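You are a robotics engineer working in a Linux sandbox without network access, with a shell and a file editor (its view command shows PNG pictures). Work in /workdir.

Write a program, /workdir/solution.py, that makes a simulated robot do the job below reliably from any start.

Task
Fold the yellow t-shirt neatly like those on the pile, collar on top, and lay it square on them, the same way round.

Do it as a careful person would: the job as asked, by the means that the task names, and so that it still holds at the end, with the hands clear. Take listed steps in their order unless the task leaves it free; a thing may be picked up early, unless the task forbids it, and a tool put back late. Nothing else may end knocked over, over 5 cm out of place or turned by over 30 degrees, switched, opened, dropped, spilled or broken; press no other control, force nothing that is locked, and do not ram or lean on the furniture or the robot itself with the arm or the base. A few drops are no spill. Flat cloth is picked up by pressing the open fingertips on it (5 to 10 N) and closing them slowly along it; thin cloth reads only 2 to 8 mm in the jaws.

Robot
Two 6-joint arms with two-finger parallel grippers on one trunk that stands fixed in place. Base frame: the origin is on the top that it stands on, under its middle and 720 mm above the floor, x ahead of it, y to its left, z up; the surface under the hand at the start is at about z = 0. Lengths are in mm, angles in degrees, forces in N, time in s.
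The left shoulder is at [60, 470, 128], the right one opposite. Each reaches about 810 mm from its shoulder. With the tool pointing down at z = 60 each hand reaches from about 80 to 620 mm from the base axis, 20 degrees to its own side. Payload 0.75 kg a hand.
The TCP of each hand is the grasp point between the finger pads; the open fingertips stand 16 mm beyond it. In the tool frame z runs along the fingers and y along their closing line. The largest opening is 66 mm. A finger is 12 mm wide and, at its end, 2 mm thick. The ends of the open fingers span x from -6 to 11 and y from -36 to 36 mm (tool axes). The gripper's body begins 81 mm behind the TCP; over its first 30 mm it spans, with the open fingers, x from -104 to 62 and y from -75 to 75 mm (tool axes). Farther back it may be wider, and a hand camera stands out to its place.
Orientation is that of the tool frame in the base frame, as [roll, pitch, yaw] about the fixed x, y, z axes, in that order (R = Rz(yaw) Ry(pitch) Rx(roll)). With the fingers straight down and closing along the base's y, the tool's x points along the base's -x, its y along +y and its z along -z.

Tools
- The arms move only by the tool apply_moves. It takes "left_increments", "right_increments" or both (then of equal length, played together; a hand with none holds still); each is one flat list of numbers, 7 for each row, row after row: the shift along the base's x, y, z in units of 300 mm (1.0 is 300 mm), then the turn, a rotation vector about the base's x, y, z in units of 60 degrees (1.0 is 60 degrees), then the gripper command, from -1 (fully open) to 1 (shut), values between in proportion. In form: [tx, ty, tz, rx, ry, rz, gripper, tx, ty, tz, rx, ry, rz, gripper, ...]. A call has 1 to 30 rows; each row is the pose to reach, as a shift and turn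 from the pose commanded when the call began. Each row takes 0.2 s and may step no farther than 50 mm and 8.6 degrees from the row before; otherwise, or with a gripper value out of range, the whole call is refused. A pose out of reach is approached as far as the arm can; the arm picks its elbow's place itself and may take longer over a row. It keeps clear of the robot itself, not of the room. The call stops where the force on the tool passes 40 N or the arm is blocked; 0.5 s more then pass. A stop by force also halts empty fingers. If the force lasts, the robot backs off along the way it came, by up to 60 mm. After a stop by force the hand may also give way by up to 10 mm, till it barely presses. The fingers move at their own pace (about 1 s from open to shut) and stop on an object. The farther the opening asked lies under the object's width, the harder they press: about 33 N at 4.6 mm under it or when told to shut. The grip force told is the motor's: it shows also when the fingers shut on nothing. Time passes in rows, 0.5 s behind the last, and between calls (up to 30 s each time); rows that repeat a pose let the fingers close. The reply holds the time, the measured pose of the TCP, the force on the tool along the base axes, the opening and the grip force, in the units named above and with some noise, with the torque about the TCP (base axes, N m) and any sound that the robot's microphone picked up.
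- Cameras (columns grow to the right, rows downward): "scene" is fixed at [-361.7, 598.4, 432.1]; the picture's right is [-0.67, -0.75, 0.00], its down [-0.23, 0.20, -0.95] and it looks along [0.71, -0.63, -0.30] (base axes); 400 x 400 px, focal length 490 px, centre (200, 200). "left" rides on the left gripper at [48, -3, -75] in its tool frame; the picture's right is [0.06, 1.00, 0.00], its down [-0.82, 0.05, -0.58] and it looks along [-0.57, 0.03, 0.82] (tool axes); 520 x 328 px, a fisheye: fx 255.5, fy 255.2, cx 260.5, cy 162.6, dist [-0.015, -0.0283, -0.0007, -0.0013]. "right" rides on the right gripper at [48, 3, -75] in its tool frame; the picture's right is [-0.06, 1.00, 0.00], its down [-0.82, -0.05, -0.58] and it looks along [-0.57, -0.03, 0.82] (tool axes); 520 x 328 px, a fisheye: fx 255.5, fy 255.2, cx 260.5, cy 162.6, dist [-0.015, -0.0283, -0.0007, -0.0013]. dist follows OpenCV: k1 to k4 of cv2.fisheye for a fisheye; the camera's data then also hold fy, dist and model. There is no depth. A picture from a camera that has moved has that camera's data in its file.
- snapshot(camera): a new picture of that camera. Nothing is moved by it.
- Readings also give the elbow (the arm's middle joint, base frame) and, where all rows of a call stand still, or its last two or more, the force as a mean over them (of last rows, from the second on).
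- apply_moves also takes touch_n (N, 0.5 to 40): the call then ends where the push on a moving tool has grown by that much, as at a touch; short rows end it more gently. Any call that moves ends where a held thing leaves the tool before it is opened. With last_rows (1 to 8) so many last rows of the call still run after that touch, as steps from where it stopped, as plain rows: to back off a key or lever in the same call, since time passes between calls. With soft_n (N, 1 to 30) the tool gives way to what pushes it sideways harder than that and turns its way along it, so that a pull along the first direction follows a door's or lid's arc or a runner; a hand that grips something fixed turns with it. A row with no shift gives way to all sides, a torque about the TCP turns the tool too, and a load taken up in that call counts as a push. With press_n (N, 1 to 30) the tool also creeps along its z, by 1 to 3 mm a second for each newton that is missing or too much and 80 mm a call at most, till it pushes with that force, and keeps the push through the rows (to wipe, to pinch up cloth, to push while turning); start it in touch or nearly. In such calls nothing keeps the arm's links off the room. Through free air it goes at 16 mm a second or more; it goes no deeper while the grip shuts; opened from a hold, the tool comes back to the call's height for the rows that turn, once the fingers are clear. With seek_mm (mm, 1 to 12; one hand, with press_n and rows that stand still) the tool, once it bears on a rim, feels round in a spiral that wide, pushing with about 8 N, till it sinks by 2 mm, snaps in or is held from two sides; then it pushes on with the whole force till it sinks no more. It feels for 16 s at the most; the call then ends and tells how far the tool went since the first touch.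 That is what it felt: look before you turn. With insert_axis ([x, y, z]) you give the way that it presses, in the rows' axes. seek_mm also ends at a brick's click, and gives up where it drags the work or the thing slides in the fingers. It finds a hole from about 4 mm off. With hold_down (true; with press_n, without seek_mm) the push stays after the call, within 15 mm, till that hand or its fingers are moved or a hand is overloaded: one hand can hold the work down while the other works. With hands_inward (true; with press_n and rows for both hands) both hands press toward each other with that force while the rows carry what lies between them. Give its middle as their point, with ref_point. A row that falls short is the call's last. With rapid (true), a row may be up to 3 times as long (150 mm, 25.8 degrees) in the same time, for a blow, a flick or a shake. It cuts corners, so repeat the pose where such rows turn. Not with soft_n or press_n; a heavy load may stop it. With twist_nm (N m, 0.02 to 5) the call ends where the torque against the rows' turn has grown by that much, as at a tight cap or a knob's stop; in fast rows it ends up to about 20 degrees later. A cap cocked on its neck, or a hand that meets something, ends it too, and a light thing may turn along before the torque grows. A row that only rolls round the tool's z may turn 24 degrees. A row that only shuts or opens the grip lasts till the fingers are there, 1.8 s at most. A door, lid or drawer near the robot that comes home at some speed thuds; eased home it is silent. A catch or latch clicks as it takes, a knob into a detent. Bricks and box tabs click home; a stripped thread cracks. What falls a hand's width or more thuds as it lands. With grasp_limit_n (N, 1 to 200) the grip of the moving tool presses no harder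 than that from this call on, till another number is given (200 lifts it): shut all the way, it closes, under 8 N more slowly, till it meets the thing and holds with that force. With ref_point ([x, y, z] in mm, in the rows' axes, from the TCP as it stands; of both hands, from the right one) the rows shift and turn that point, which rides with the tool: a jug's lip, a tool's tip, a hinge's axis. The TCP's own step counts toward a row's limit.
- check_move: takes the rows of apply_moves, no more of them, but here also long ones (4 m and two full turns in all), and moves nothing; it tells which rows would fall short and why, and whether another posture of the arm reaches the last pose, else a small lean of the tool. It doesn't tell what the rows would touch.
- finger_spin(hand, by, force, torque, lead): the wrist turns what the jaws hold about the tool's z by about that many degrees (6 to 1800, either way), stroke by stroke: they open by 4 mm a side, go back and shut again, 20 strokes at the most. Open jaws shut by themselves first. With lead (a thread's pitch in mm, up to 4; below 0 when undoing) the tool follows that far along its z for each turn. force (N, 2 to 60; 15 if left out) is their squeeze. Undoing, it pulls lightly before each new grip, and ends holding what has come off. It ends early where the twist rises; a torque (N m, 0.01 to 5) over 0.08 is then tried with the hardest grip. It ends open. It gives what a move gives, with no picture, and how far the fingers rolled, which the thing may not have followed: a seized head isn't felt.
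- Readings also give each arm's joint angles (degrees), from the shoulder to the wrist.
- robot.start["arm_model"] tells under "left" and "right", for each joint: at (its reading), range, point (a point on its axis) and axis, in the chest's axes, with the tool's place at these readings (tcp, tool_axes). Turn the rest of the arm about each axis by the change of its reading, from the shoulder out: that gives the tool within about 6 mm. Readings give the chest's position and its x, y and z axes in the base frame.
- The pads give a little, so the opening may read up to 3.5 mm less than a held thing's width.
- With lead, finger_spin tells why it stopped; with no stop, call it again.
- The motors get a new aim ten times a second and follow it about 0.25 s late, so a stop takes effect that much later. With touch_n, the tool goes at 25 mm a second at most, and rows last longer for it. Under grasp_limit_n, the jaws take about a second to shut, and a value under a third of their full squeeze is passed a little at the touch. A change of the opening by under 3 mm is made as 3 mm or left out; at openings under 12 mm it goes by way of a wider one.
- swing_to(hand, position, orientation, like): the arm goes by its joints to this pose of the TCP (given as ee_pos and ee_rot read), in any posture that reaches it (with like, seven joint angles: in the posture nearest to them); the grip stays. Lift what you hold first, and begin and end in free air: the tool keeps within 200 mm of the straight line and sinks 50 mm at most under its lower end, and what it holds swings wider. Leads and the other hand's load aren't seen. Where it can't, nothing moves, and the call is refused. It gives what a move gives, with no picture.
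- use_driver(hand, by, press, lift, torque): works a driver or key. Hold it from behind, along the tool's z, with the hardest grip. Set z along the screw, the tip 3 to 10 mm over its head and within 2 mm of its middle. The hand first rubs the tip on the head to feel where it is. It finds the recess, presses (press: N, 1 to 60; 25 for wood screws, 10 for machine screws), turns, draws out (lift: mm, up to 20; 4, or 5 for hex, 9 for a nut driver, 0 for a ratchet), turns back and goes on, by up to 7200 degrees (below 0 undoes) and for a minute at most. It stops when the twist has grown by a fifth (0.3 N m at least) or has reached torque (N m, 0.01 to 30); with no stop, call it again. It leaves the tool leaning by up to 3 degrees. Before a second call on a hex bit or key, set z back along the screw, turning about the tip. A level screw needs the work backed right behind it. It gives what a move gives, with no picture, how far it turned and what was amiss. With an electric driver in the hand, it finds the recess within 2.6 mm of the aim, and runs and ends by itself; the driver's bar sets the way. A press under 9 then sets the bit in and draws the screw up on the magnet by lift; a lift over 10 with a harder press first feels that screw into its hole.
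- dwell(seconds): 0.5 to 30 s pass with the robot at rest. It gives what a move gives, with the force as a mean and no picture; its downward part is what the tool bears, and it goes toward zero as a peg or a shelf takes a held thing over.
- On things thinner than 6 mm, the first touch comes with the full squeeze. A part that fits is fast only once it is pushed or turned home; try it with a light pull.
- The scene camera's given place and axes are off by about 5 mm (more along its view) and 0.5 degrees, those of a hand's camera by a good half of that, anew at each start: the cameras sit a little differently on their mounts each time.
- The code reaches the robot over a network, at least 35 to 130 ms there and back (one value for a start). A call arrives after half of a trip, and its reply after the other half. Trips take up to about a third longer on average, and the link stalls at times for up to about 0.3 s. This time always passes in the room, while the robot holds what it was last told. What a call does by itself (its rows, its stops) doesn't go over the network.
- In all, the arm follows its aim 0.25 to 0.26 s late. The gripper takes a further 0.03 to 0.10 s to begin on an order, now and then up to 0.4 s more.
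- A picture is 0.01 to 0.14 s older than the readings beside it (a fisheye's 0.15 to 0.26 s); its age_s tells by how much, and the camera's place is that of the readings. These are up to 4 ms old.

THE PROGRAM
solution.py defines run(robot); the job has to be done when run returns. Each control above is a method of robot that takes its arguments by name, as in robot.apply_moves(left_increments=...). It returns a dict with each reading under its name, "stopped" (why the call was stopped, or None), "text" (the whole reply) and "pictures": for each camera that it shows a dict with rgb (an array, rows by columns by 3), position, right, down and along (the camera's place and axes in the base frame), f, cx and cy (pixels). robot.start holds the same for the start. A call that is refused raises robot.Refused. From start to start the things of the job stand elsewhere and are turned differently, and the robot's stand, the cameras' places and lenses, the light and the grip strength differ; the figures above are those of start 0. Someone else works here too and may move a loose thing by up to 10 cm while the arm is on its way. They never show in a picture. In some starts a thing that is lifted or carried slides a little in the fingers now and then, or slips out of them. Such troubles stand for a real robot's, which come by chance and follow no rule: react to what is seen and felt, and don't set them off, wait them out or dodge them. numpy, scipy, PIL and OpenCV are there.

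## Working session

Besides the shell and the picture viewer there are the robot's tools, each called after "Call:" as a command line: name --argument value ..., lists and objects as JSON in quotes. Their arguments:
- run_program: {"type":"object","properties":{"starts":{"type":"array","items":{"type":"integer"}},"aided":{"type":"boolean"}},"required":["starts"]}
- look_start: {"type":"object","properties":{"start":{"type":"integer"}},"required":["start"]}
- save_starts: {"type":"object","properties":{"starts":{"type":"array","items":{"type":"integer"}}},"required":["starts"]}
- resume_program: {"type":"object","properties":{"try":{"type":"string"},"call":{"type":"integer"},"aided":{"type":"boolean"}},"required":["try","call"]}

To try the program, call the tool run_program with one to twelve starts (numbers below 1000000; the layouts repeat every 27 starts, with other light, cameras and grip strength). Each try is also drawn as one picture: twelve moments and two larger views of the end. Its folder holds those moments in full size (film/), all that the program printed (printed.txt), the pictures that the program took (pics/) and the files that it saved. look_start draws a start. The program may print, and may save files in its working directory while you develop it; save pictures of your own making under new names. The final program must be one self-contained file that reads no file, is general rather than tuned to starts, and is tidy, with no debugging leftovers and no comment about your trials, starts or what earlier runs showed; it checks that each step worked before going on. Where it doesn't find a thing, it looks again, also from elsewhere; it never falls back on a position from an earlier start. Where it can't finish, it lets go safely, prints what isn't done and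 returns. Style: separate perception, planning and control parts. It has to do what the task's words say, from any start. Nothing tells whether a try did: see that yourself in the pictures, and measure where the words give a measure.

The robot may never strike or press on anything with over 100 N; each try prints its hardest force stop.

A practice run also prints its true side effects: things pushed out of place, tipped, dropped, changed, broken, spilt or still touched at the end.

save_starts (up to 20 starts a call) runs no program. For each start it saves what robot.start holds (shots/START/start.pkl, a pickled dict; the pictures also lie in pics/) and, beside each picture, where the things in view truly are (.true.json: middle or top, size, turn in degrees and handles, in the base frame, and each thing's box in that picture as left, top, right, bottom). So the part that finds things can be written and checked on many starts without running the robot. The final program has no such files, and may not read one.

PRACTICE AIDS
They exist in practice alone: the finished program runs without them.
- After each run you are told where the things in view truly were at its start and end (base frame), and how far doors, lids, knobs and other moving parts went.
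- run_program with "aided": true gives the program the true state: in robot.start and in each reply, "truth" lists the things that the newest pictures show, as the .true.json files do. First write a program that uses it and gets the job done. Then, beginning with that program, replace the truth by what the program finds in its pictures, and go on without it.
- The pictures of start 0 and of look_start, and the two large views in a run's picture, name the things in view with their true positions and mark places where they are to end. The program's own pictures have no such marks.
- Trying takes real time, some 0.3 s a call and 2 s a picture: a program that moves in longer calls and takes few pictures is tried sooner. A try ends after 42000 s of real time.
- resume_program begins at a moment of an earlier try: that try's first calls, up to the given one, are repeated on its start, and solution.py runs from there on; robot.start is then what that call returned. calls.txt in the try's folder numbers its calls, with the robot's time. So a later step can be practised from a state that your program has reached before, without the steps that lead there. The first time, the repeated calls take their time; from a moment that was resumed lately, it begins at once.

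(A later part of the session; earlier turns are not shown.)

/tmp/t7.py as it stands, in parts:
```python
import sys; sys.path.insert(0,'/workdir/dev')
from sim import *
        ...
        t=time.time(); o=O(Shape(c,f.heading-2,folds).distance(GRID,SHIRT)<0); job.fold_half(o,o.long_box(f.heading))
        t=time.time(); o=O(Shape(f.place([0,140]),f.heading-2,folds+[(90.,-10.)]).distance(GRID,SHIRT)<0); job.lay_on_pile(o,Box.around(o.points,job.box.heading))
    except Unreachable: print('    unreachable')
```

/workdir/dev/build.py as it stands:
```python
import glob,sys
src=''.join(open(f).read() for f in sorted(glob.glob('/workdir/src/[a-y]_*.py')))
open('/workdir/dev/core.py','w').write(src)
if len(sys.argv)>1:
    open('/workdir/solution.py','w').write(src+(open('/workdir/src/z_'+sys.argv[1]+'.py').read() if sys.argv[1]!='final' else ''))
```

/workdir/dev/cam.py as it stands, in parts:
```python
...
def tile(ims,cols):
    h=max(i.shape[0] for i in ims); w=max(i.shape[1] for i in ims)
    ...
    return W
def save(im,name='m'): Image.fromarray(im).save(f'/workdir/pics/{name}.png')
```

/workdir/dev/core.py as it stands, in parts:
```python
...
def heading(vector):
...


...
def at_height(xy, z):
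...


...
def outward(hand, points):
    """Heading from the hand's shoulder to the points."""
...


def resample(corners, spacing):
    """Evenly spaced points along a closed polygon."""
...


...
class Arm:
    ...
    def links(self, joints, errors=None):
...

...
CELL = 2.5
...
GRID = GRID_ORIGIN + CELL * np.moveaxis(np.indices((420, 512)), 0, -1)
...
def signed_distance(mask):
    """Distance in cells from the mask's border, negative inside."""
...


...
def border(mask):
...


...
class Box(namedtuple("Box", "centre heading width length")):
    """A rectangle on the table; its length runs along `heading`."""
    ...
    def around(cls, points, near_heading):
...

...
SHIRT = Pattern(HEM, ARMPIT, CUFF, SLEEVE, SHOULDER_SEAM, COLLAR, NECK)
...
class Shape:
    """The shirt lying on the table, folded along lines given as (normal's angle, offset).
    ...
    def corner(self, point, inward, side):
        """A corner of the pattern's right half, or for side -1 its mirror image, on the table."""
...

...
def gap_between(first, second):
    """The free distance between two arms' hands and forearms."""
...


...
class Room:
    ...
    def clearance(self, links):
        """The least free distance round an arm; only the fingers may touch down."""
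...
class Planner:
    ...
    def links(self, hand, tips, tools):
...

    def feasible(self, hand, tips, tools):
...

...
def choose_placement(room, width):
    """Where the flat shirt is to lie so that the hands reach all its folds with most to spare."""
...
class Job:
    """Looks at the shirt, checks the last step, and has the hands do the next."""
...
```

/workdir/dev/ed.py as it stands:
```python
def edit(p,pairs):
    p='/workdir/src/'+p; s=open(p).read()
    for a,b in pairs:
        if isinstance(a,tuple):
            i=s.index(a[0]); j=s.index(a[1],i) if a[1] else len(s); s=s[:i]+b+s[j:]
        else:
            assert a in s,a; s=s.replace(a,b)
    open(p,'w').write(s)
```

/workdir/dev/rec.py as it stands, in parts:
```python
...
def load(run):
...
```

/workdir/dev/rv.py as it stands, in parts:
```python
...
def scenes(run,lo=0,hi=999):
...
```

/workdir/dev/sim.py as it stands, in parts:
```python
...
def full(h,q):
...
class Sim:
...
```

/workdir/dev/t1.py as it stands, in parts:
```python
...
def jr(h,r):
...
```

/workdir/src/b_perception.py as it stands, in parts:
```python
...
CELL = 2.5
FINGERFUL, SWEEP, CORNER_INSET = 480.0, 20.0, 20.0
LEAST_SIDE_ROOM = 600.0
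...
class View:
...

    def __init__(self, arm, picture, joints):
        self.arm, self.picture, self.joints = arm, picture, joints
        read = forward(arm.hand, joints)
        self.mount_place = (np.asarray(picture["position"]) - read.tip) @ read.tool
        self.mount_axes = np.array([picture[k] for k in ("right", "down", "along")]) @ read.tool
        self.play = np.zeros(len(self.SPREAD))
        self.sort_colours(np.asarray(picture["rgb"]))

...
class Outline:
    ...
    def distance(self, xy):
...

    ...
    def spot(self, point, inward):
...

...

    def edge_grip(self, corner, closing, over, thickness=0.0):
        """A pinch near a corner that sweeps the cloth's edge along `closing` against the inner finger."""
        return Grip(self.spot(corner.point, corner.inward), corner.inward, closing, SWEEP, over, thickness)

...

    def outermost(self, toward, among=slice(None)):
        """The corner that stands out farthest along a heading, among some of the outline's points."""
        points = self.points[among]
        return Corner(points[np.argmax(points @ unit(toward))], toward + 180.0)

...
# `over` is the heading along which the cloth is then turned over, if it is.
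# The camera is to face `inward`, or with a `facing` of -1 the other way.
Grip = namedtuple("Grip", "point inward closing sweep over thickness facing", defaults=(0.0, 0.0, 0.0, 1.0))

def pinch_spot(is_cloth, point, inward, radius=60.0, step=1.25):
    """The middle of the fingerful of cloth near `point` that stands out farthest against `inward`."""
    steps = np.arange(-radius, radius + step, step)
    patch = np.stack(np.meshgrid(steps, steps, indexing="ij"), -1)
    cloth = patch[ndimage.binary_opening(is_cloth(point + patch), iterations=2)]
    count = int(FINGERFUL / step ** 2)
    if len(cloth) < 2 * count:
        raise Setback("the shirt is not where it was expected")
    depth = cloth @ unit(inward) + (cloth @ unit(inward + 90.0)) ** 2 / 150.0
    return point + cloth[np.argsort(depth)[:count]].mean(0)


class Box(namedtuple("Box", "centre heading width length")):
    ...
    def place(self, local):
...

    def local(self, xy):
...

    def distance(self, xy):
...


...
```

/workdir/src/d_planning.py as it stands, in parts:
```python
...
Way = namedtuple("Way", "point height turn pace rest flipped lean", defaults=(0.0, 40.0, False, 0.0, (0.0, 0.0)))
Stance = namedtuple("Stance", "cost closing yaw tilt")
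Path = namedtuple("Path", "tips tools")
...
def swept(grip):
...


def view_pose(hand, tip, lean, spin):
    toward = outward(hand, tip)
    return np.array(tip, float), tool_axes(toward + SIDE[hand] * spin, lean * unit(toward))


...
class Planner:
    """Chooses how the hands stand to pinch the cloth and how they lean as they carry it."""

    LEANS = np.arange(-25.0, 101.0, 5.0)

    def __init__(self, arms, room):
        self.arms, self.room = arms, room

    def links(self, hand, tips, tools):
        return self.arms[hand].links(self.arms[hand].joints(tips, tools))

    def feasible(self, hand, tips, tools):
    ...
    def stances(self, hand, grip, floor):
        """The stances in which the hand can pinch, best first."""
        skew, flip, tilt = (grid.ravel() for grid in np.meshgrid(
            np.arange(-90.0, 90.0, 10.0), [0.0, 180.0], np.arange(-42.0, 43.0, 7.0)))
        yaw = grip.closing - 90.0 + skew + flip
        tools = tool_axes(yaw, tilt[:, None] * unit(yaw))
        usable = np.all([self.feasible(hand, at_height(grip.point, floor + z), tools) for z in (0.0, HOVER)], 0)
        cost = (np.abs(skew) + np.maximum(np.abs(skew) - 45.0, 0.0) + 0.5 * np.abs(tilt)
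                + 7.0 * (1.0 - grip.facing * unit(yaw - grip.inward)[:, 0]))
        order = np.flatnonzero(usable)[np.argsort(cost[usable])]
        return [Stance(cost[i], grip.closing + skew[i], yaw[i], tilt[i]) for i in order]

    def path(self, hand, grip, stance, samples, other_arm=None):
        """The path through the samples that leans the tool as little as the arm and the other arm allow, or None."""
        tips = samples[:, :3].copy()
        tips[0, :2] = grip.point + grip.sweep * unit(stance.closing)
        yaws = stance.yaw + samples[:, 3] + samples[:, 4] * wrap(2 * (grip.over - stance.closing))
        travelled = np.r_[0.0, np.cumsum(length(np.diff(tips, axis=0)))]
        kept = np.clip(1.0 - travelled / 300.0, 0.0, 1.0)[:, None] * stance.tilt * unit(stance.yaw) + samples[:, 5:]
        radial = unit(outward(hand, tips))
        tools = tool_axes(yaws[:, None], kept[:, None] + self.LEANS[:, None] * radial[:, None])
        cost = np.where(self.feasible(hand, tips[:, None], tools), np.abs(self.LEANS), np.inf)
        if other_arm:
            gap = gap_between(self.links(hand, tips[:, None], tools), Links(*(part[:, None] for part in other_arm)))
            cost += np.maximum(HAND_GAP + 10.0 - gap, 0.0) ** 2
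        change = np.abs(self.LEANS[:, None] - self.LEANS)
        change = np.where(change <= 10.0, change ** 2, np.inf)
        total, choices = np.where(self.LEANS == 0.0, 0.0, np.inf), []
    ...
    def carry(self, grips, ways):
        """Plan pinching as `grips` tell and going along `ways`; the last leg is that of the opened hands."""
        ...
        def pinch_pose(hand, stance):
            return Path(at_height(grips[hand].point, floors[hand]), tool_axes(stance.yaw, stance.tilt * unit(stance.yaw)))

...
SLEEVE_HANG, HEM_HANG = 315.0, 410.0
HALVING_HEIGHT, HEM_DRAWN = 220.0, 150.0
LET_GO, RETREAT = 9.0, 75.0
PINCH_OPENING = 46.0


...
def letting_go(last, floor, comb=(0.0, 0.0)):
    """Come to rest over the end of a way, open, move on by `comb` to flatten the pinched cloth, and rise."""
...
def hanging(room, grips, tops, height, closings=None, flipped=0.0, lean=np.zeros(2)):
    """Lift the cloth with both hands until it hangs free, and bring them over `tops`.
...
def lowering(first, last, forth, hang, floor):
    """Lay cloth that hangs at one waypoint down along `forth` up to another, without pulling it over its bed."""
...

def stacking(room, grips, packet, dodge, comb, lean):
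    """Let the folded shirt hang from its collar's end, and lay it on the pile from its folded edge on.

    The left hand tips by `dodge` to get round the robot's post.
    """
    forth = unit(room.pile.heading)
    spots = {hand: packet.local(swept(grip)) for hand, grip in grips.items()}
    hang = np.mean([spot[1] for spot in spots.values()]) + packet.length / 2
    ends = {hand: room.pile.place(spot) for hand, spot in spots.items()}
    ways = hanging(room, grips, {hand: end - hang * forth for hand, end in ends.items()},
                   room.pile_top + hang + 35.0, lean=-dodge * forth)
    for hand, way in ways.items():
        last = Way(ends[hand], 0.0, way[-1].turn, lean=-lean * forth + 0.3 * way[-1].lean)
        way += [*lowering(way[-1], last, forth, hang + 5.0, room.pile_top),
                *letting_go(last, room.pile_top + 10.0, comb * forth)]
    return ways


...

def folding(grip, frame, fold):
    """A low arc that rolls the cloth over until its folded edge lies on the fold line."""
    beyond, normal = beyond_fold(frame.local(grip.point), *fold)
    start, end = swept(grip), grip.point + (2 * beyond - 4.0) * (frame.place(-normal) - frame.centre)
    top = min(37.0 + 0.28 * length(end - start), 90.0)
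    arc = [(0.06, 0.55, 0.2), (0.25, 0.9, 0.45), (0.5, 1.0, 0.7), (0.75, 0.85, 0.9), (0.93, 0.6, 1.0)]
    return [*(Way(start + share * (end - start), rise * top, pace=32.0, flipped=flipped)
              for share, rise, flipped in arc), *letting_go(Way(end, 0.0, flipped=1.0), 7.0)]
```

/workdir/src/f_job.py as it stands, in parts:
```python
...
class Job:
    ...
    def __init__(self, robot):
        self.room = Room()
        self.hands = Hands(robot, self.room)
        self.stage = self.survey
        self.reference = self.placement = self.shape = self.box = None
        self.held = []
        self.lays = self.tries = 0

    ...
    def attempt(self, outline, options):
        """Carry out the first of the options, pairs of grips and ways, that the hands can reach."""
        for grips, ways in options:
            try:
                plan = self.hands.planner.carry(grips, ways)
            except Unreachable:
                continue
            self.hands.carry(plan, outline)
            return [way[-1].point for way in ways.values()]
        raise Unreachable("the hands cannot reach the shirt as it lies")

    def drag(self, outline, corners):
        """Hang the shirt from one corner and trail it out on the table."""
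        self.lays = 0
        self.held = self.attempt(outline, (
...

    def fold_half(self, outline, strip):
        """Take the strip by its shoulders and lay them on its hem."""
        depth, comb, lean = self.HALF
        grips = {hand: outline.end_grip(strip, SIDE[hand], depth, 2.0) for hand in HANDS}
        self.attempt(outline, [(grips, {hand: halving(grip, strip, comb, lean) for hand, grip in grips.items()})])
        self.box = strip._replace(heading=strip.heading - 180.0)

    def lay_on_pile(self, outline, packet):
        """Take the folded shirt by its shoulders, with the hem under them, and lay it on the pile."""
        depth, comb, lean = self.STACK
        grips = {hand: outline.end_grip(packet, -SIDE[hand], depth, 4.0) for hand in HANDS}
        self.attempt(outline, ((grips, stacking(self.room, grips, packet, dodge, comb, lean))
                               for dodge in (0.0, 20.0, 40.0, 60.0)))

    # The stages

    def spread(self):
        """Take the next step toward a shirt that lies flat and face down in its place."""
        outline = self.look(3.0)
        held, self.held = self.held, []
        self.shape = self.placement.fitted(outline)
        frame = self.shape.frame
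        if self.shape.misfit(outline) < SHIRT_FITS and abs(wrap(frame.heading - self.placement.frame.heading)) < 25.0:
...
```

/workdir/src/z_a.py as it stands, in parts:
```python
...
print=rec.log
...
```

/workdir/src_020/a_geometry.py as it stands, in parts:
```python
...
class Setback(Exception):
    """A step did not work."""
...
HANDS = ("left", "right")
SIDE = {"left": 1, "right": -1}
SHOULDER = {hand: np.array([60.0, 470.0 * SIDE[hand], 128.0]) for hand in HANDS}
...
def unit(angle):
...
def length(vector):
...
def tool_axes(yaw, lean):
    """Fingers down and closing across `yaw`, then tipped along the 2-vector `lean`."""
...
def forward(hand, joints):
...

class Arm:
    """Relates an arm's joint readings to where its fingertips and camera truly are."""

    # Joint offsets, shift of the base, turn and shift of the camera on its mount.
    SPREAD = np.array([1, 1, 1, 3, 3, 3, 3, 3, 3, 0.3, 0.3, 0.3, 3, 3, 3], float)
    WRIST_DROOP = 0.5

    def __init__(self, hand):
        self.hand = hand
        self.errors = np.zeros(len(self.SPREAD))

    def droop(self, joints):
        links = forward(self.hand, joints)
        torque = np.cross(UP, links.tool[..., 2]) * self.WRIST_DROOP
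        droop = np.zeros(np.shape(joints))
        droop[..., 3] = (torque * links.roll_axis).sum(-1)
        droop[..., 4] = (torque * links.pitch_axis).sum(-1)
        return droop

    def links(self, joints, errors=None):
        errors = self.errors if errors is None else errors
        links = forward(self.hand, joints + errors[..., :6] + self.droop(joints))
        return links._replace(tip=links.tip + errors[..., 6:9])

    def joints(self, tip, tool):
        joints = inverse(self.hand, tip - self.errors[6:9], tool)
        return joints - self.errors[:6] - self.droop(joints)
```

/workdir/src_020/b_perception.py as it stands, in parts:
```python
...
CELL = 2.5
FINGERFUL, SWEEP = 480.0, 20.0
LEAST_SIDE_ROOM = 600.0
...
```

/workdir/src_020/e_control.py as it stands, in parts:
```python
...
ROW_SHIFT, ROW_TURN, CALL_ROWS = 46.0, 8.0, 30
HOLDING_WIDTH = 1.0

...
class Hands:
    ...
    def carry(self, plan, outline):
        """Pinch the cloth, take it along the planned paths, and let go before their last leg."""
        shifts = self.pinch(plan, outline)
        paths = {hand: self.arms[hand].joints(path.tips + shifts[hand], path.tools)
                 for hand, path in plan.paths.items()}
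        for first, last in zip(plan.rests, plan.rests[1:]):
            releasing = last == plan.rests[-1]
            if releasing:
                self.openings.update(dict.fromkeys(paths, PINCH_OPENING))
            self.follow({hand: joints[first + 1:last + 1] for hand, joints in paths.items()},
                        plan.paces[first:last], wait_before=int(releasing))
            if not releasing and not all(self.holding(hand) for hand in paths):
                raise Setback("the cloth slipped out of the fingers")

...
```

```bash
cd /workdir/dev; cat > /tmp/e1.py <<'E'
import sys; sys.path.insert(0,'/workdir/dev')
from ed import edit
edit('b_perception.py',[
(("    def edge_grip(self","    def outermost"),'''    def edge_grip(self, corner, closing, over):
        """A pinch near a corner that sweeps the cloth's edge along `closing` against the inner finger."""
        return Grip(self.spot(corner.point, corner.inward), corner.inward, closing, SWEEP, over)

    def rim_grip(self, start, outward, depth):
        """A pinch that sweeps up the edge which lies along a heading from a point on the cloth."""
        line = start + np.arange(300.0)[:, None] * unit(outward)
        inside = line[self.distance(line) < 0.0]
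        if not len(inside):
            raise Setback("the shirt is not where it was expected")
        return Grip(inside[-1] - depth * unit(outward), outward + 180.0, outward + 180.0, SWEEP, outward + 180.0)

'''),
(("# The camera is to face","def pinch_spot"),'''# A `cant` tips the hand so that the inner finger stands higher, on cloth of some `thickness`.
Grip = namedtuple("Grip", "point inward closing sweep over thickness cant", defaults=(0.0, 0.0, 0.0, 0.0))


'''),
("FINGERFUL, SWEEP, CORNER_INSET = 480.0, 20.0, 20.0","FINGERFUL, SWEEP = 480.0, 20.0"),
])
edit('a_geometry.py',[
("class Arm:",'''def leading(hand, joints):
    """Aims that run ahead of a joint path by as much as shoulder and elbow give way, most when they lift."""
    lifting = [np.zeros(2)]
    for step in np.diff(joints[:, 1:3], axis=0):
        lifting.append(np.clip(lifting[-1] - step / 1.6, 0.0, 1.0))
    shoulder, elbow = np.transpose(lifting)
    reach = length((forward(hand, joints).wrist - SHOULDER[hand])[:, :2])
    aims = joints.copy()
    aims[:, 1] -= reach / 500.0 * (0.4 + 1.45 * shoulder)
    aims[:, 2] -= 0.3 + 0.9 * elbow
    return aims


class Arm:'''),
])
edit('d_planning.py',[
('Stance = namedtuple("Stance", "cost closing yaw tilt")','Stance = namedtuple("Stance", "cost closing yaw tilt")'),
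("def view_pose(",'''def pinching_tool(grip, stance):
    lean = np.asarray(stance.tilt)[..., None] * unit(stance.yaw) + grip.cant * unit(stance.closing)
    return tool_axes(stance.yaw, lean)


def view_pose('''),
("        tools = tool_axes(yaw, tilt[:, None] * unit(yaw))\n","        tools = pinching_tool(grip, Stance(0.0, grip.closing + skew, yaw, tilt))\n"),
("grip.facing * ",""),
("""        kept = np.clip(1.0 - travelled / 300.0, 0.0, 1.0)[:, None] * stance.tilt * unit(stance.yaw) + samples[:, 5:]
""","""        kept = (np.clip(1.0 - travelled / 300.0, 0.0, 1.0)[:, None] * stance.tilt * unit(stance.yaw)
                + grip.cant * unit(stance.closing + samples[:, 3]) + samples[:, 5:])
"""),
("tool_axes(stance.yaw, stance.tilt * unit(stance.yaw)))","pinching_tool(grips[hand], stance))"),
("HALVING_HEIGHT, HEM_DRAWN = 220.0, 150.0","HALVING_HEIGHT, HEM_DRAWN = 205.0, 110.0"),
("LET_GO, RETREAT = 9.0, 75.0","LET_GO, RETREAT = 5.0, 60.0"),
(("def stacking(","def folding("),'''def stacking(room, grips, packet, dodge, comb, pitch):
    """Let the folded shirt hang from its collar's end, and lay it on the pile from its folded edge on.

    The left hand tips by `dodge` to get round the robot's post.
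    """
    forth = unit(room.pile.heading)
    spots = {hand: packet.local(swept(grip)) for hand, grip in grips.items()}
    hang = np.mean([spot[1] for spot in spots.values()]) + packet.length / 2
    ends = {hand: room.pile.place(spot) for hand, spot in spots.items()}
    ways = hanging(room, grips, {hand: end - hang * forth for hand, end in ends.items()},
                   room.pile_top + hang + 35.0, lean=-dodge * forth)
    for hand, way in ways.items():
        last = Way(ends[hand], 0.0, way[-1].turn, lean=-pitch * forth + 0.3 * way[-1].lean)
        way += [*lowering(way[-1], last, forth, hang + 5.0, room.pile_top),
                *letting_go(last, room.pile_top + 12.0, comb * unit(room.pile.heading + 90.0 * SIDE[hand]))]
    return ways


def halving(grip, strip, size, comb, lean):
    """Lift the strip by a shoulder, which draws its hem within easy reach, and lay the shoulder on the hem.

    The upper half comes out `size` long.
    """
    forth, start = -unit(strip.heading), swept(grip)
    upper = size - (strip.length / 2 - strip.local(start)[1]) + FOLD_ROUND
    top = Way(start - 10.0 * forth, HALVING_HEIGHT, pace=35.0, rest=True, flipped=0.5)
    last = Way(start + (2 * upper - HEM_DRAWN - 2 * FOLD_ROUND) * forth, 0.0, flipped=1.0, lean=-lean * forth)
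    return [Way(top.point, 40.0, pace=30.0, flipped=0.2), top,
            *lowering(top, last, forth, upper - 5.0, 10.0), *letting_go(last, 12.0, comb * forth)]


'''),
("PINCH_OPENING = 46.0","PINCH_OPENING = 46.0\nFOLD_ROUND = 5.0"),
])
edit('e_control.py',[
("HOLDING_WIDTH = 1.0","HOLDING_WIDTH = 0.6"),
("paths = {hand: self.arms[hand].joints(path.tips + shifts[hand], path.tools)","paths = {hand: leading(hand, self.arms[hand].joints(path.tips + shifts[hand], path.tools))"),
])
edit('f_job.py',[
(("    HALF = ","    def __init__"),'''    HALF = (10.0, 20.0, 50.0, 0.0)
    STACK = (60.0, 16.0, 20.0, 0.0)

'''),
("        self.held = []\n        self.lays","        self.held, self.misses = [], []\n        self.lays"),
("""        for grips, ways in options:
            try:
                plan = self.hands.planner.carry(grips, ways)
            except Unreachable:
                continue
            self.hands.carry(plan, outline)
""","""        for grips, ways in options:
            spots = np.array([grip.point for grip in grips.values()])
            if sum(length(spots[:, None] - miss).min(1).max() < 25.0 for miss in self.misses) >= 2:
                continue
            try:
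                plan = self.hands.planner.carry(grips, ways)
            except Unreachable:
                continue
            self.misses.append(spots)
            self.hands.carry(plan, outline)
            self.misses.clear()
"""),
(("    def fold_half(","    # The stages"),'''    def fold_half(self, outline, strip):
        """Take the strip by its shoulders and lay them on its hem."""
        depth, inset, comb, lean = self.HALF
        grips = {hand: outline.rim_grip(strip.place([SIDE[hand] * (strip.width / 2 - inset), 0.0]), strip.heading, depth)
                 ._replace(inward=strip.heading + 180.0 - 60.0 * SIDE[hand], thickness=2.0) for hand in HANDS}
        self.attempt(outline, [(grips, {hand: halving(grip, strip, self.room.pile.length + 5.0, comb, lean)
                                        for hand, grip in grips.items()})])
        self.box = strip._replace(heading=strip.heading - 180.0)

    def lay_on_pile(self, outline, packet):
        """Take the folded shirt by both sides below its shoulders, and lay it on the pile."""
        below, cant, comb, pitch = self.STACK
        grips = {hand: outline.rim_grip(packet.place([0.0, packet.length / 2 - below]),
                                        packet.heading + 90.0 * SIDE[hand], 12.0)._replace(thickness=5.0, cant=cant)
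                 for hand in HANDS}
        self.attempt(outline, ((grips, stacking(self.room, grips, packet, dodge, comb, pitch))
                               for dodge in (0.0, 20.0, 40.0, 60.0)))

'''),
])
E
python3 /tmp/e1.py; python3 build.py; sed -i 's/f.place(\[0,140\])/f.place([0,95])/; s/(90.,-10.)/(90.,-12.)/' /tmp/t7.py; timeout 550 python3 /tmp/t7.py 0 2 3 4 5 6 10 14 15 17 21 22
```

```text
0 [ 156.9 -214.7   28.3] [376.  84.] 117.5
     l [365. 277.] skew 0 cam 25 lean 7/2/12 r [233. 215.] skew 20 cam -135 lean 42/50/37 0s
     l [478.  47.] skew -2 cam 117 lean 21/64/36 r [335. -21.] skew -2 cam 117 lean 21/13/22 1s
2 [ 172.  -217.4  -12.7] [384.  76.] 120.0
     l [365. 267.] skew 0 cam 28 lean 7/2/15 r [236. 200.] skew 10 cam -142 lean 42/50/37 0s
     l [488.  45.] skew -2 cam 120 lean 21/36/35 r [347. -31.] skew -1 cam 119 lean 17/8/16 1s
3 [ 145.8 -236.5   18.6] [376.  84.] 117.5
     l [365. 277.] skew 0 cam 25 lean 7/2/15 r [233. 215.] skew 20 cam -135 lean 42/50/35 0s
     l [478.  47.] skew 9 cam 126 lean 17/69/26 r [335. -21.] skew 21 cam 134 lean 17/15/16 3s
4 [ 141.2 -235.2    3. ] [376.  84.] 117.5
     l [365. 277.] skew 0 cam 25 lean 7/2/13 r [233. 215.] skew 20 cam -135 lean 42/50/37 0s
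     l [478.  47.] skew -2 cam 117 lean 21/80/41 r [335. -21.] skew -2 cam 117 lean 21/4/16 4s
5 [  56.  -176.   -11.8] [360.  60.] 110.0
     l [375. 253.] skew 0 cam -162 lean 0/0/15 r [236. 207.] skew 20 cam -142 lean 42/46/20 1s
     l [456.  12.] skew -2 cam 111 lean 21/29/30 r [305. -39.] skew -1 cam 110 lean 17/34/21 2s
6 [ 136.8 -155.5   -1.5] [376.  84.] 117.5
     l [365. 277.] skew 0 cam 25 lean 7/2/13 r [233. 215.] skew 20 cam -135 lean 42/50/35 0s
     l [478.  47.] skew -2 cam 117 lean 21/36/16 r [335. -21.] skew -2 cam 117 lean 21/21/35 1s
10 [  85.7 -204.9   16.8] [376.  84.] 117.5
     l [365. 277.] skew 0 cam 25 lean 7/2/12 r [233. 215.] skew 20 cam -135 lean 42/50/37 0s
     l [478.  47.] skew -23 cam 99 lean 26/51/28 r [335. -21.] skew 0 cam 115 lean 16/1/25 1s
14 [  -3.1 -177.6   -8.4] [304.  12.] 92.5
     l [375. 191.] skew 0 cam -179 lean 0/0/20 r [230. 191.] skew 30 cam -149 lean 42/40/30 1s
     l [381. -65.] skew -26 cam 77 lean 45/50/23 r [221. -65.] skew 0 cam -90 lean 16/17/21 3s
15 [ 178.1 -250.   -10.1] [384.  76.] 120.0
     l [365. 267.] skew 0 cam 28 lean 7/2/15 r [236. 200.] skew 10 cam -142 lean 42/50/37 0s
     l [488.  45.] skew -2 cam 120 lean 21/61/35 r [347. -31.] skew -1 cam 119 lean 17/4/16 1s
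17 [  63.4 -222.2   -2.2] [376.  84.] 117.5
     l [365. 277.] skew 0 cam 25 lean 7/2/15 r [233. 215.] skew 20 cam -135 lean 42/50/35 0s
     l [478.  47.] skew -12 cam 107 lean 21/36/47 r [335. -21.] skew 0 cam 115 lean 16/16/4 0s
21 [  57.2 -251.4   -6.2] [360.  60.] 110.0
     l [375. 253.] skew 0 cam -162 lean 0/0/17 r [236. 207.] skew 20 cam -142 lean 42/46/20 1s
    unreachable
22 [  76.7 -261.9   -6.6] [376.  84.] 117.5
     l [365. 277.] skew 0 cam 25 lean 7/2/15 r [233. 215.] skew 20 cam -135 lean 42/50/35 0s
    unreachable
```

```bash
cd /workdir/dev; cat > /tmp/t8.py <<'E'
import sys; sys.path.insert(0,'/workdir/dev')
from sim import *
for i in map(int,sys.argv[1:]):
    R=Sim(i); job=Job(R); room=job.room; room.pile,room.pile_top,room.walls=R.pile,R.top,R.walls; P=job.hands.planner; p=R.pile
    print(i,np.r_[p.centre,p.heading])
    for nm,y,z in(('top',-110,240),('low',-110,205),('mid',-30,150),('end',50,60)):
        tip=at_height(p.place([-65,y]),z); out=[]
        for flip in(0,180):
            F,Rr,S=np.meshgrid(np.arange(-60,61,5.),np.arange(0,71,5.),[0.],indexing='ij')
            lean=-F.reshape(-1,1)*unit(p.heading)+Rr.reshape(-1,1)*unit(p.heading-90)
            T=tool_axes(np.full(len(lean),p.heading+flip),lean); ok=P.feasible('left',tip,T)&(Rr.ravel()>=15)
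            c=np.abs(F.ravel())+.3*Rr.ravel()+1e6*~ok; k=c.argmin()
            out.append(f"cam{heading(T[k][:,0]):5.0f} back {F.ravel()[k]:3.0f} side {Rr.ravel()[k]:3.0f} q6 {job.hands.arms['left'].joints(tip,T[k])[5]:4.0f}" if ok.any() else 'none')
        print('  ',nm,tip.round(),out)
E
python3 /tmp/t8.py 0 4 10 14 17 21 22
```

```text
0 [ 156.9 -214.7   28.3]
   top [  29. -210.  240.] ['cam -155 back  10 side  45 q6 -128', 'cam   25 back  10 side  45 q6   52']
   low [  29. -210.  205.] ['cam -154 back   5 side  45 q6 -132', 'cam   26 back   5 side  45 q6   48']
   mid [ 100. -172.  150.] ['cam -152 back   0 side  30 q6 -122', 'cam   28 back   0 side  30 q6   58']
   end [ 170. -134.   60.] ['cam -152 back   0 side  15 q6 -111', 'cam   28 back   0 side  15 q6   69']
4 [ 141.2 -235.2    3. ]
   top [  28. -176.  240.] ['cam -177 back   0 side  35 q6  -97', 'cam    3 back   0 side  35 q6   83']
   low [  28. -176.  205.] ['cam -177 back   0 side  35 q6  -98', 'cam    3 back   0 side  35 q6   82']
   mid [ 108. -172.  150.] ['cam -177 back   0 side  25 q6  -88', 'cam    3 back   0 side  25 q6   92']
   end [ 188. -168.   60.] ['cam -177 back   0 side  20 q6  -80', 'cam    3 back   0 side  20 q6  100']
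10 [  85.7 -204.9   16.8]
   top [ -38. -174.  240.] ['cam -166 back  10 side  35 q6 -118', 'cam   14 back  10 side  35 q6   62']
   low [ -38. -174.  205.] ['cam -167 back  15 side  30 q6 -115', 'cam   13 back  15 side  30 q6   65']
   mid [  38. -151.  150.] ['cam -163 back   0 side  20 q6 -111', 'cam   17 back   0 side  20 q6   69']
   end [ 115. -128.   60.] ['cam -163 back   0 side  15 q6 -104', 'cam   17 back   0 side  15 q6   76']
14 [  -3.1 -177.6   -8.4]
   top [-102.  -97.  240.] ['cam  162 back  50 side  15 q6  -88', 'cam   -3 back -25 side  25 q6   77']
   low [-102.  -97.  205.] ['cam -173 back -50 side  25 q6 -110', 'cam   -4 back -25 side  20 q6   78']
   mid [ -23. -109.  150.] ['cam  170 back  10 side  15 q6  -85', 'cam  -10 back  10 side  15 q6   95']
   end [  56. -121.   60.] ['cam  172 back   0 side  15 q6  -80', 'cam   -8 back   0 side  15 q6  100']
17 [  63.4 -222.2   -2.2]
   top [ -44. -153.  240.] ['cam  175 back  10 side  30 q6  -96', 'cam   -5 back  10 side  30 q6   84']
   low [ -44. -153.  205.] ['cam  177 back   5 side  30 q6  -97', 'cam   -3 back   5 side  30 q6   83']
   mid [  36. -156.  150.] ['cam  178 back   0 side  20 q6  -90', 'cam   -2 back   0 side  20 q6   90']
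   end [ 116. -159.   60.] ['cam  178 back   0 side  15 q6  -82', 'cam   -2 back   0 side  15 q6   98']
21 [  57.2 -251.4   -6.2]
   top [ -45. -175.  240.] ['cam  174 back   0 side  40 q6  -94', 'cam   -6 back   0 side  40 q6   86']
   low [ -45. -175.  205.] ['cam  174 back   0 side  35 q6  -94', 'cam   -6 back   0 side  35 q6   86']
   mid [  34. -184.  150.] ['cam  174 back   0 side  30 q6  -85', 'cam   -6 back   0 side  30 q6   95']
   end [ 114. -192.   60.] ['cam  174 back   0 side  25 q6  -76', 'cam   -6 back   0 side  25 q6  104']
22 [  76.7 -261.9   -6.6]
   top [ -25. -185.  240.] ['cam  173 back   0 side  40 q6  -91', 'cam   -7 back   0 side  40 q6   89']
   low [ -25. -185.  205.] ['cam  173 back   0 side  35 q6  -91', 'cam   -7 back   0 side  35 q6   89']
   mid [  54. -194.  150.] ['cam  173 back   0 side  30 q6  -82', 'cam   -7 back   0 side  30 q6   98']
   end [ 134. -203.   60.] ['cam  173 back   0 side  30 q6  -72', 'cam   -7 back   0 side  30 q6  108']
```

```bash
cd /workdir/dev; cat > /tmp/t9.py <<'E'
import sys; sys.path.insert(0,'/workdir/dev')
from sim import *
import core
class O(Outline):
    def __init__(s,mask): s.mask=mask; s.field=CELL*signed_distance(mask); s.points=resample(border(mask),4.)
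i=int(sys.argv[1]); R=Sim(i); job=Job(R); job.room.pile,job.room.pile_top,job.room.walls=R.pile,R.top,R.walls; f=choose_placement(job.room,180.).frame
folds=[(-2.,87.),(182.,87.)]; o=O(Shape(f.place([0,95]),f.heading-2,folds+[(90.,-12.)]).distance(GRID,SHIRT)<0)
P=job.hands.planner; path=P.path; seen=set()
def dbg(hand,grip,stance,samples,other=None):
    r=path(hand,grip,stance,samples,other); key=(hand,round(samples[:,5:].max()),round(samples[:,5:].min()),other is None,r is None,round(stance.yaw/180))
    if key not in seen:
        seen.add(key); tips=samples[:,:3]; yaws=stance.yaw+samples[:,3]; kept=grip.cant*unit(stance.closing+samples[:,3])+samples[:,5:]
        tools=tool_axes(yaws[:,None],kept[:,None]+P.LEANS[:,None]*unit(outward(hand,tips))[:,None]); ok=P.feasible(hand,tips[:,None],tools)
        print(key,np.round(stance),'bad rows',[(k,tips[k].round()) for k in np.flatnonzero(~ok.any(1))][:3],len(tips))
    return r
P.path=dbg; job.hands.carry=lambda *a:print('ok')
job.lay_on_pile(o,Box.around(o.points,f.heading-180))
E
python3 /tmp/t9.py 22 2>&1 | cut -c1-250 | head -30
```

```text
('left', 0, 0, True, True, 1) [ 14. 205. 115. -14.] bad rows [] 59
('left', 0, 0, True, False, 2) [ 14. 205. 295.  14.] bad rows [] 59
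('right', 0, 0, True, True, 0) [  7.  25. -65.   0.] bad rows [(np.int64(48), array([  54., -319.,  124.])), (np.int64(49), array([  68., -320.,  111.])), (np.int64(50), array([  81., -322.,   97.]))] 59
('right', 0, 0, True, True, 1) [  7.  25. 115.   0.] bad rows [(np.int64(48), array([  54., -319.,  124.])), (np.int64(49), array([  68., -320.,  111.])), (np.int64(50), array([  81., -322.,   97.]))] 59
('left', 0, 0, True, True, 2) [ 44. 235. 325.   7.] bad rows [(np.int64(39), array([ -28., -190.,  218.])), (np.int64(40), array([ -31., -190.,  203.]))] 59
('left', 0, 0, True, False, 1) [ 48. 175. 265.  28.] bad rows [] 59
('left', 2, -20, True, True, 1) [ 14. 205. 115. -14.] bad rows [] 59
('left', 2, -20, True, False, 2) [ 14. 205. 295.  14.] bad rows [] 59
('left', 2, -20, True, False, 1) [ 43. 245. 155.   0.] bad rows [] 59
('left', 5, -40, True, True, 1) [ 14. 205. 115. -14.] bad rows [] 61
('left', 5, -40, True, False, 2) [ 14. 205. 295.  14.] bad rows [] 61
('left', 5, -40, True, False, 1) [ 43. 245. 155.   0.] bad rows [] 61
('left', 7, -60, True, True, 1) [ 14. 205. 115. -14.] bad rows [] 61
('left', 7, -60, True, False, 2) [ 14. 205. 295.  14.] bad rows [] 61
('left', 7, -60, True, False, 1) [ 43. 245. 155.   0.] bad rows [] 61
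Traceback (most recent call last):
  File "/tmp/t9.py", line 17, in <module>
    job.lay_on_pile(o,Box.around(o.points,f.heading-180))
    ~~~~~~~~~~~~~~~^^^^^^^^^^^^^^^^^^^^^^^^^^^^^^^^^^^^^^
  File "/workdir/dev/core.py", line 1401, in lay_on_pile
    self.attempt(outline, ((grips, stacking(self.room, grips, packet, dodge, comb, pitch))
    ~~~~~~~~~~~~^^^^^^^^^^^^^^^^^^^^^^^^^^^^^^^^^^^^^^^^^^^^^^^^^^^^^^^^^^^^^^^^^^^^^^^^^^
  File "/workdir/dev/core.py", line 1337, in attempt
    raise Unreachable("the hands cannot reach the shirt as it lies")
core.Unreachable: the hands cannot reach the shirt as it lies
```

```bash
cd /workdir/dev; cat > /tmp/e1.py <<'E'
import sys; sys.path.insert(0,'/workdir/dev')
from ed import edit
edit('d_planning.py',[
("np.arange(-25.0, 101.0, 5.0)","np.arange(-45.0, 101.0, 5.0)"),
("""    upper = size - (strip.length / 2 - strip.local(start)[1]) + FOLD_ROUND
""","""    upper = size - (strip.length / 2 - strip.local(start)[1])
"""),
("(2 * upper - HEM_DRAWN - 2 * FOLD_ROUND)","(2 * upper + FOLD_ROUND - HEM_DRAWN)"),
("forth, upper - 5.0, 10.0)","forth, upper, 10.0)"),
("FOLD_ROUND = 5.0","FOLD_ROUND = 10.0"),
])
E
python3 /tmp/e1.py; python3 build.py; timeout 550 python3 /tmp/t7.py 0 2 3 4 5 6 10 14 15 17 21 22 | awk 'NR%3!=2'
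```

```text
0 [ 156.9 -214.7   28.3] [376.  84.] 117.5
     l [478.  47.] skew -2 cam 117 lean 21/64/36 r [335. -21.] skew -2 cam 117 lean 21/13/22 1s
2 [ 172.  -217.4  -12.7] [384.  76.] 120.0
     l [488.  45.] skew -2 cam 120 lean 21/36/35 r [347. -31.] skew -1 cam 119 lean 17/8/16 1s
3 [ 145.8 -236.5   18.6] [376.  84.] 117.5
     l [478.  47.] skew -2 cam 117 lean 21/104/39 r [335. -21.] skew -2 cam 117 lean 21/14/23 9s
4 [ 141.2 -235.2    3. ] [376.  84.] 117.5
     l [478.  47.] skew -2 cam 117 lean 21/80/41 r [335. -21.] skew -2 cam 117 lean 21/4/16 5s
5 [  56.  -176.   -11.8] [360.  60.] 110.0
     l [456.  12.] skew -2 cam 111 lean 21/29/30 r [305. -39.] skew -1 cam 110 lean 17/34/21 2s
6 [ 136.8 -155.5   -1.5] [376.  84.] 117.5
     l [478.  47.] skew -2 cam 117 lean 21/36/16 r [335. -21.] skew -2 cam 117 lean 21/21/35 1s
10 [  85.7 -204.9   16.8] [376.  84.] 117.5
     l [478.  47.] skew -23 cam 99 lean 26/51/28 r [335. -21.] skew 0 cam 115 lean 16/1/25 1s
14 [  -3.1 -177.6   -8.4] [304.  12.] 92.5
     l [381. -65.] skew -26 cam 77 lean 45/50/23 r [221. -65.] skew 0 cam -90 lean 16/17/21 3s
15 [ 178.1 -250.   -10.1] [384.  76.] 120.0
     l [488.  45.] skew -2 cam 120 lean 21/61/35 r [347. -31.] skew -1 cam 119 lean 17/4/16 1s
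17 [  63.4 -222.2   -2.2] [376.  84.] 117.5
     l [478.  47.] skew -12 cam 107 lean 21/36/47 r [335. -21.] skew 0 cam 115 lean 16/16/4 1s
21 [  57.2 -251.4   -6.2] [360.  60.] 110.0
     l [456.  12.] skew -13 cam 102 lean 26/43/78 r [305. -39.] skew 10 cam 119 lean 16/12/16 9s
22 [  76.7 -261.9   -6.6] [376.  84.] 117.5
     l [478.  47.] skew -3 cam 119 lean 26/47/77 r [335. -21.] skew 21 cam 134 lean 17/7/14 9s
```

```bash
cd /workdir/dev; cat > /tmp/t9.py <<'E'
import sys; sys.path.insert(0,'/workdir/dev')
from sim import *
import core
class O(Outline):
    def __init__(s,mask): s.mask=mask; s.field=CELL*signed_distance(mask); s.points=resample(border(mask),4.)
i=int(sys.argv[1]); R=Sim(i); job=Job(R); job.room.pile,job.room.pile_top,job.room.walls=R.pile,R.top,R.walls; f=choose_placement(job.room,180.).frame
folds=[(-2.,87.),(182.,87.)]; o=O(Shape(f.place([0,95]),f.heading-2,folds+[(90.,-12.)]).distance(GRID,SHIRT)<0)
P=job.hands.planner; path=P.path; seen=[]
def dbg(hand,grip,stance,samples,other=None):
    r=path(hand,grip,stance,samples,other); seen.append(1)
    if r is not None and len(seen)<int(sys.argv[2]): print(hand[0],other is not None,np.round(stance),np.degrees(np.arccos(-r.tools[::3,2,2])).round().astype(int))
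    return r
def show(plan,o):
    L=[P.links(h,*plan.paths[h]) for h in HANDS]; print('gap',gap_between(*L)[::3].round().astype(int))
    for h,l in zip(HANDS,L): print(h,'clear',job.room.clearance(l)[::3].round().astype(int),'\n lean',np.degrees(np.arccos(-l.tool[::3,2,2])).round().astype(int))
P.path=dbg; job.hands.carry=show
job.lay_on_pile(o,Box.around(o.points,f.heading-180))
E
python3 /tmp/t9.py 4 14 2>&1 | cut -c1-250 | head -30
```

```text
l False [ 14. 205. 295.  14.] [21 20 19 20 20 22 23 24 25 25 29 34 36 34 31 26 26 21 21]
r False [  7.  25. -65.   0.] [16 16 16 16 16 16 16 16 16 16  8  1  4  4  5  6 15 16 16]
r True [  7.  25. -65.   0.] [16 38 40 40 40 41 41 41 31 21  8  1  4  4  5  6 15 16 16]
l True [ 14. 205. 295.  14.] [21 20 19 20 20 22 23 24 34 42 56 61 61 61 56 54 43 41 36]
r False [  7.  25. 115.   0.] [16 16 16 16 16 16 16 16 16 16  8  1  4  4  5  6 12 13 13]
r True [  7.  25. 115.   0.] [16 38 40 40 40 41 41 41 31 21  8  1  4  4  5  6 15 16 13]
l True [ 14. 205. 295.  14.] [21 20 19 20 20 22 23 24 34 42 56 61 61 61 56 54 43 41 36]
r False [ 10.  25. -65.   7.] [17 17 16 16 16 16 16 16 16 16  8  1  4  4  5  6 15 16 16]
r True [ 10.  25. -65.   7.] [17 36 38 39 39 40 41 41 31 21  8  1  4  4  5  6 15 16 16]
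l True [ 14. 205. 295.  14.] [21 20 19 20 20 22 23 24 34 42 56 61 61 61 56 54 43 41 36]
r False [ 10.  25. -65.  -7.] [17 17 17 17 17 16 16 16 16 16  8  1  4  4  5  6 15 16 16]
r True [ 10.  25. -65.  -7.] [17 40 42 42 41 41 41 41 31 21  8  1  4  4  5  6 15 16 16]
gap [35 41 42 43 43 44 43 44 45 46 47 45 44 44 44 46 51 45 82]
left clear [ 65 118 162 203 215 213 205 184 153 117  98  66  45  30  23  49  71  80  87] 
 lean [21 20 20 22 24 25 26 28 35 43 59 74 80 80 78 67 51 41 36]
right clear [ 69  90 131 136 140 103  64  22   3  -5   9  13   6   3   7   4   9  39  29] 
 lean [21 38 39 38 37 36 36 36 29 21  8  1  4  4  5  6 15 16 16]
```

```bash
cd /workdir; grep -h "meet\|SETBACK" runs/*/log.txt runs/*/printed.txt 2>/dev/null | sed 's/.*\] w[0-9.]* //' | cut -c1-170 | sort | uniq -c | sort -rn | head -14; cat > /tmp/g.py <<'E'
import sys; sys.path.insert(0,'/workdir/dev')
from rv import *
out=[]
for r in sorted(glob.glob('/workdir/runs/0*')):
    try: L=rec.load(r)
    except Exception: continue
    for e in L:
        if isinstance(e,dict) and e.get('kind')=='call' and e['name']=='apply_moves':
            R=e['reply']; g=gap_between(*[forward(h,jr(h,R)) for h in HANDS])
            if g<33 or 'other' in R['text']: out.append((round(float(g)),r[-11:],e['n'],R['left_grip_width'],R['right_grip_width'],str(R['stopped'])[:150]))
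for o in sorted(out)[:25]: print(o)
S=scenes('/workdir/runs/021_start10'); save(tile([cv2.resize(s[2],None,fx=2,fy=2) for s in S if s[0] in(26,27,53,54,61,62)][:3],3),'a'); print([s[0] for s in S])
E
python3 /tmp/g.py
```

```text
     41 SETBACK a hand fell short of its path
     37 SETBACK the shirt is no longer where it was seen
     25 SETBACK the hands cannot reach the shirt as it lies
     16  left hand out of reach, approached as far as the arm can:row 2 (row 2: the arm would meet the other arm; short by 32.0 mm and 3.0 degrees)
     15 SETBACK the shirt is not where it was expected
      6 SETBACK stopped in row 10 (left hand): the arm was blocked (upper arm on something outside); the commanded pose is now the measured one
      5  left hand out of reach, approached as far as the arm can:row 2 (row 2: the arm would meet the other arm; short by 33.0 mm and 3.0 degrees)
      5  left hand out of reach, approached as far as the arm can:row 2 (row 2: the arm would meet the other arm; short by 25.0 mm and 2.0 degrees)
      5  left hand out of reach, approached as far as the arm can:row 1 (row 1: the arm would meet the other arm; short by 6.0 mm and 3.0 degrees)
      4 SETBACK stopped in row 10 (left hand): the arm was blocked; the commanded pose is now the measured one
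      4  left hand out of reach, approached as far as the arm can:row 2 (row 2: the arm would meet the other arm; short by 31.0 mm and 3.0 degrees)
      4  left hand out of reach, approached as far as the arm can:row 2 (row 2: the arm would meet the other arm; short by 17.0 mm and 1.0 degrees)
      3 SETBACK the fingers caught no cloth
      3 SETBACK row 9 steps farther than a row can; nothing moved
(-15, '/018_start0', 270, 65.8, 66.0, 'None')
(-12, '/018_start0', 271, 65.8, 66.0, 'None')
(-12, '/018_start0', 272, 65.8, 66.0, 'None')
(-12, '/018_start0', 308, 65.8, 66.0, 'None')
(-12, '/018_start0', 309, 65.8, 66.0, 'None')
(-11, '/018_start0', 310, 65.8, 66.0, 'None')
(-10, '/018_start0', 157, 65.8, 66.0, 'None')
(-10, '/018_start0', 194, 65.8, 66.0, 'None')
(-10, '/018_start0', 232, 65.8, 66.0, 'None')
(-10, '/018_start0', 234, 65.8, 66.0, 'None')
(-10, '/018_start0', 269, 65.8, 66.0, 'None')
(-10, '/018_start0', 290, 65.8, 66.0, 'None')
(-9, '/018_start0', 156, 65.8, 66.0, 'None')
(-9, '/018_start0', 233, 65.8, 66.0, 'None')
(-9, '/018_start0', 289, 65.8, 66.0, 'None')
(-8, '/018_start0', 158, 65.8, 66.0, 'None')
(-8, '/018_start0', 196, 65.8, 66.0, 'None')
(-8, '/018_start0', 291, 65.8, 66.0, 'None')
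(-6, '/018_start0', 195, 65.8, 66.0, 'None')
(-6, '/018_start0', 307, 65.8, 66.0, 'None')
(-5, '/018_start0', 231, 65.8, 66.0, 'None')
(-5, '/018_start0', 288, 65.8, 66.0, 'None')
(-4, '/018_start0', 175, 65.8, 66.0, 'None')
(-4, '/018_start0', 176, 65.8, 66.0, 'None')
(-4, '/018_start0', 177, 65.8, 66.0, 'None')
[18, 22, 26, 30, 34, 53, 57, 61, 65, 69, 73, 76]
```

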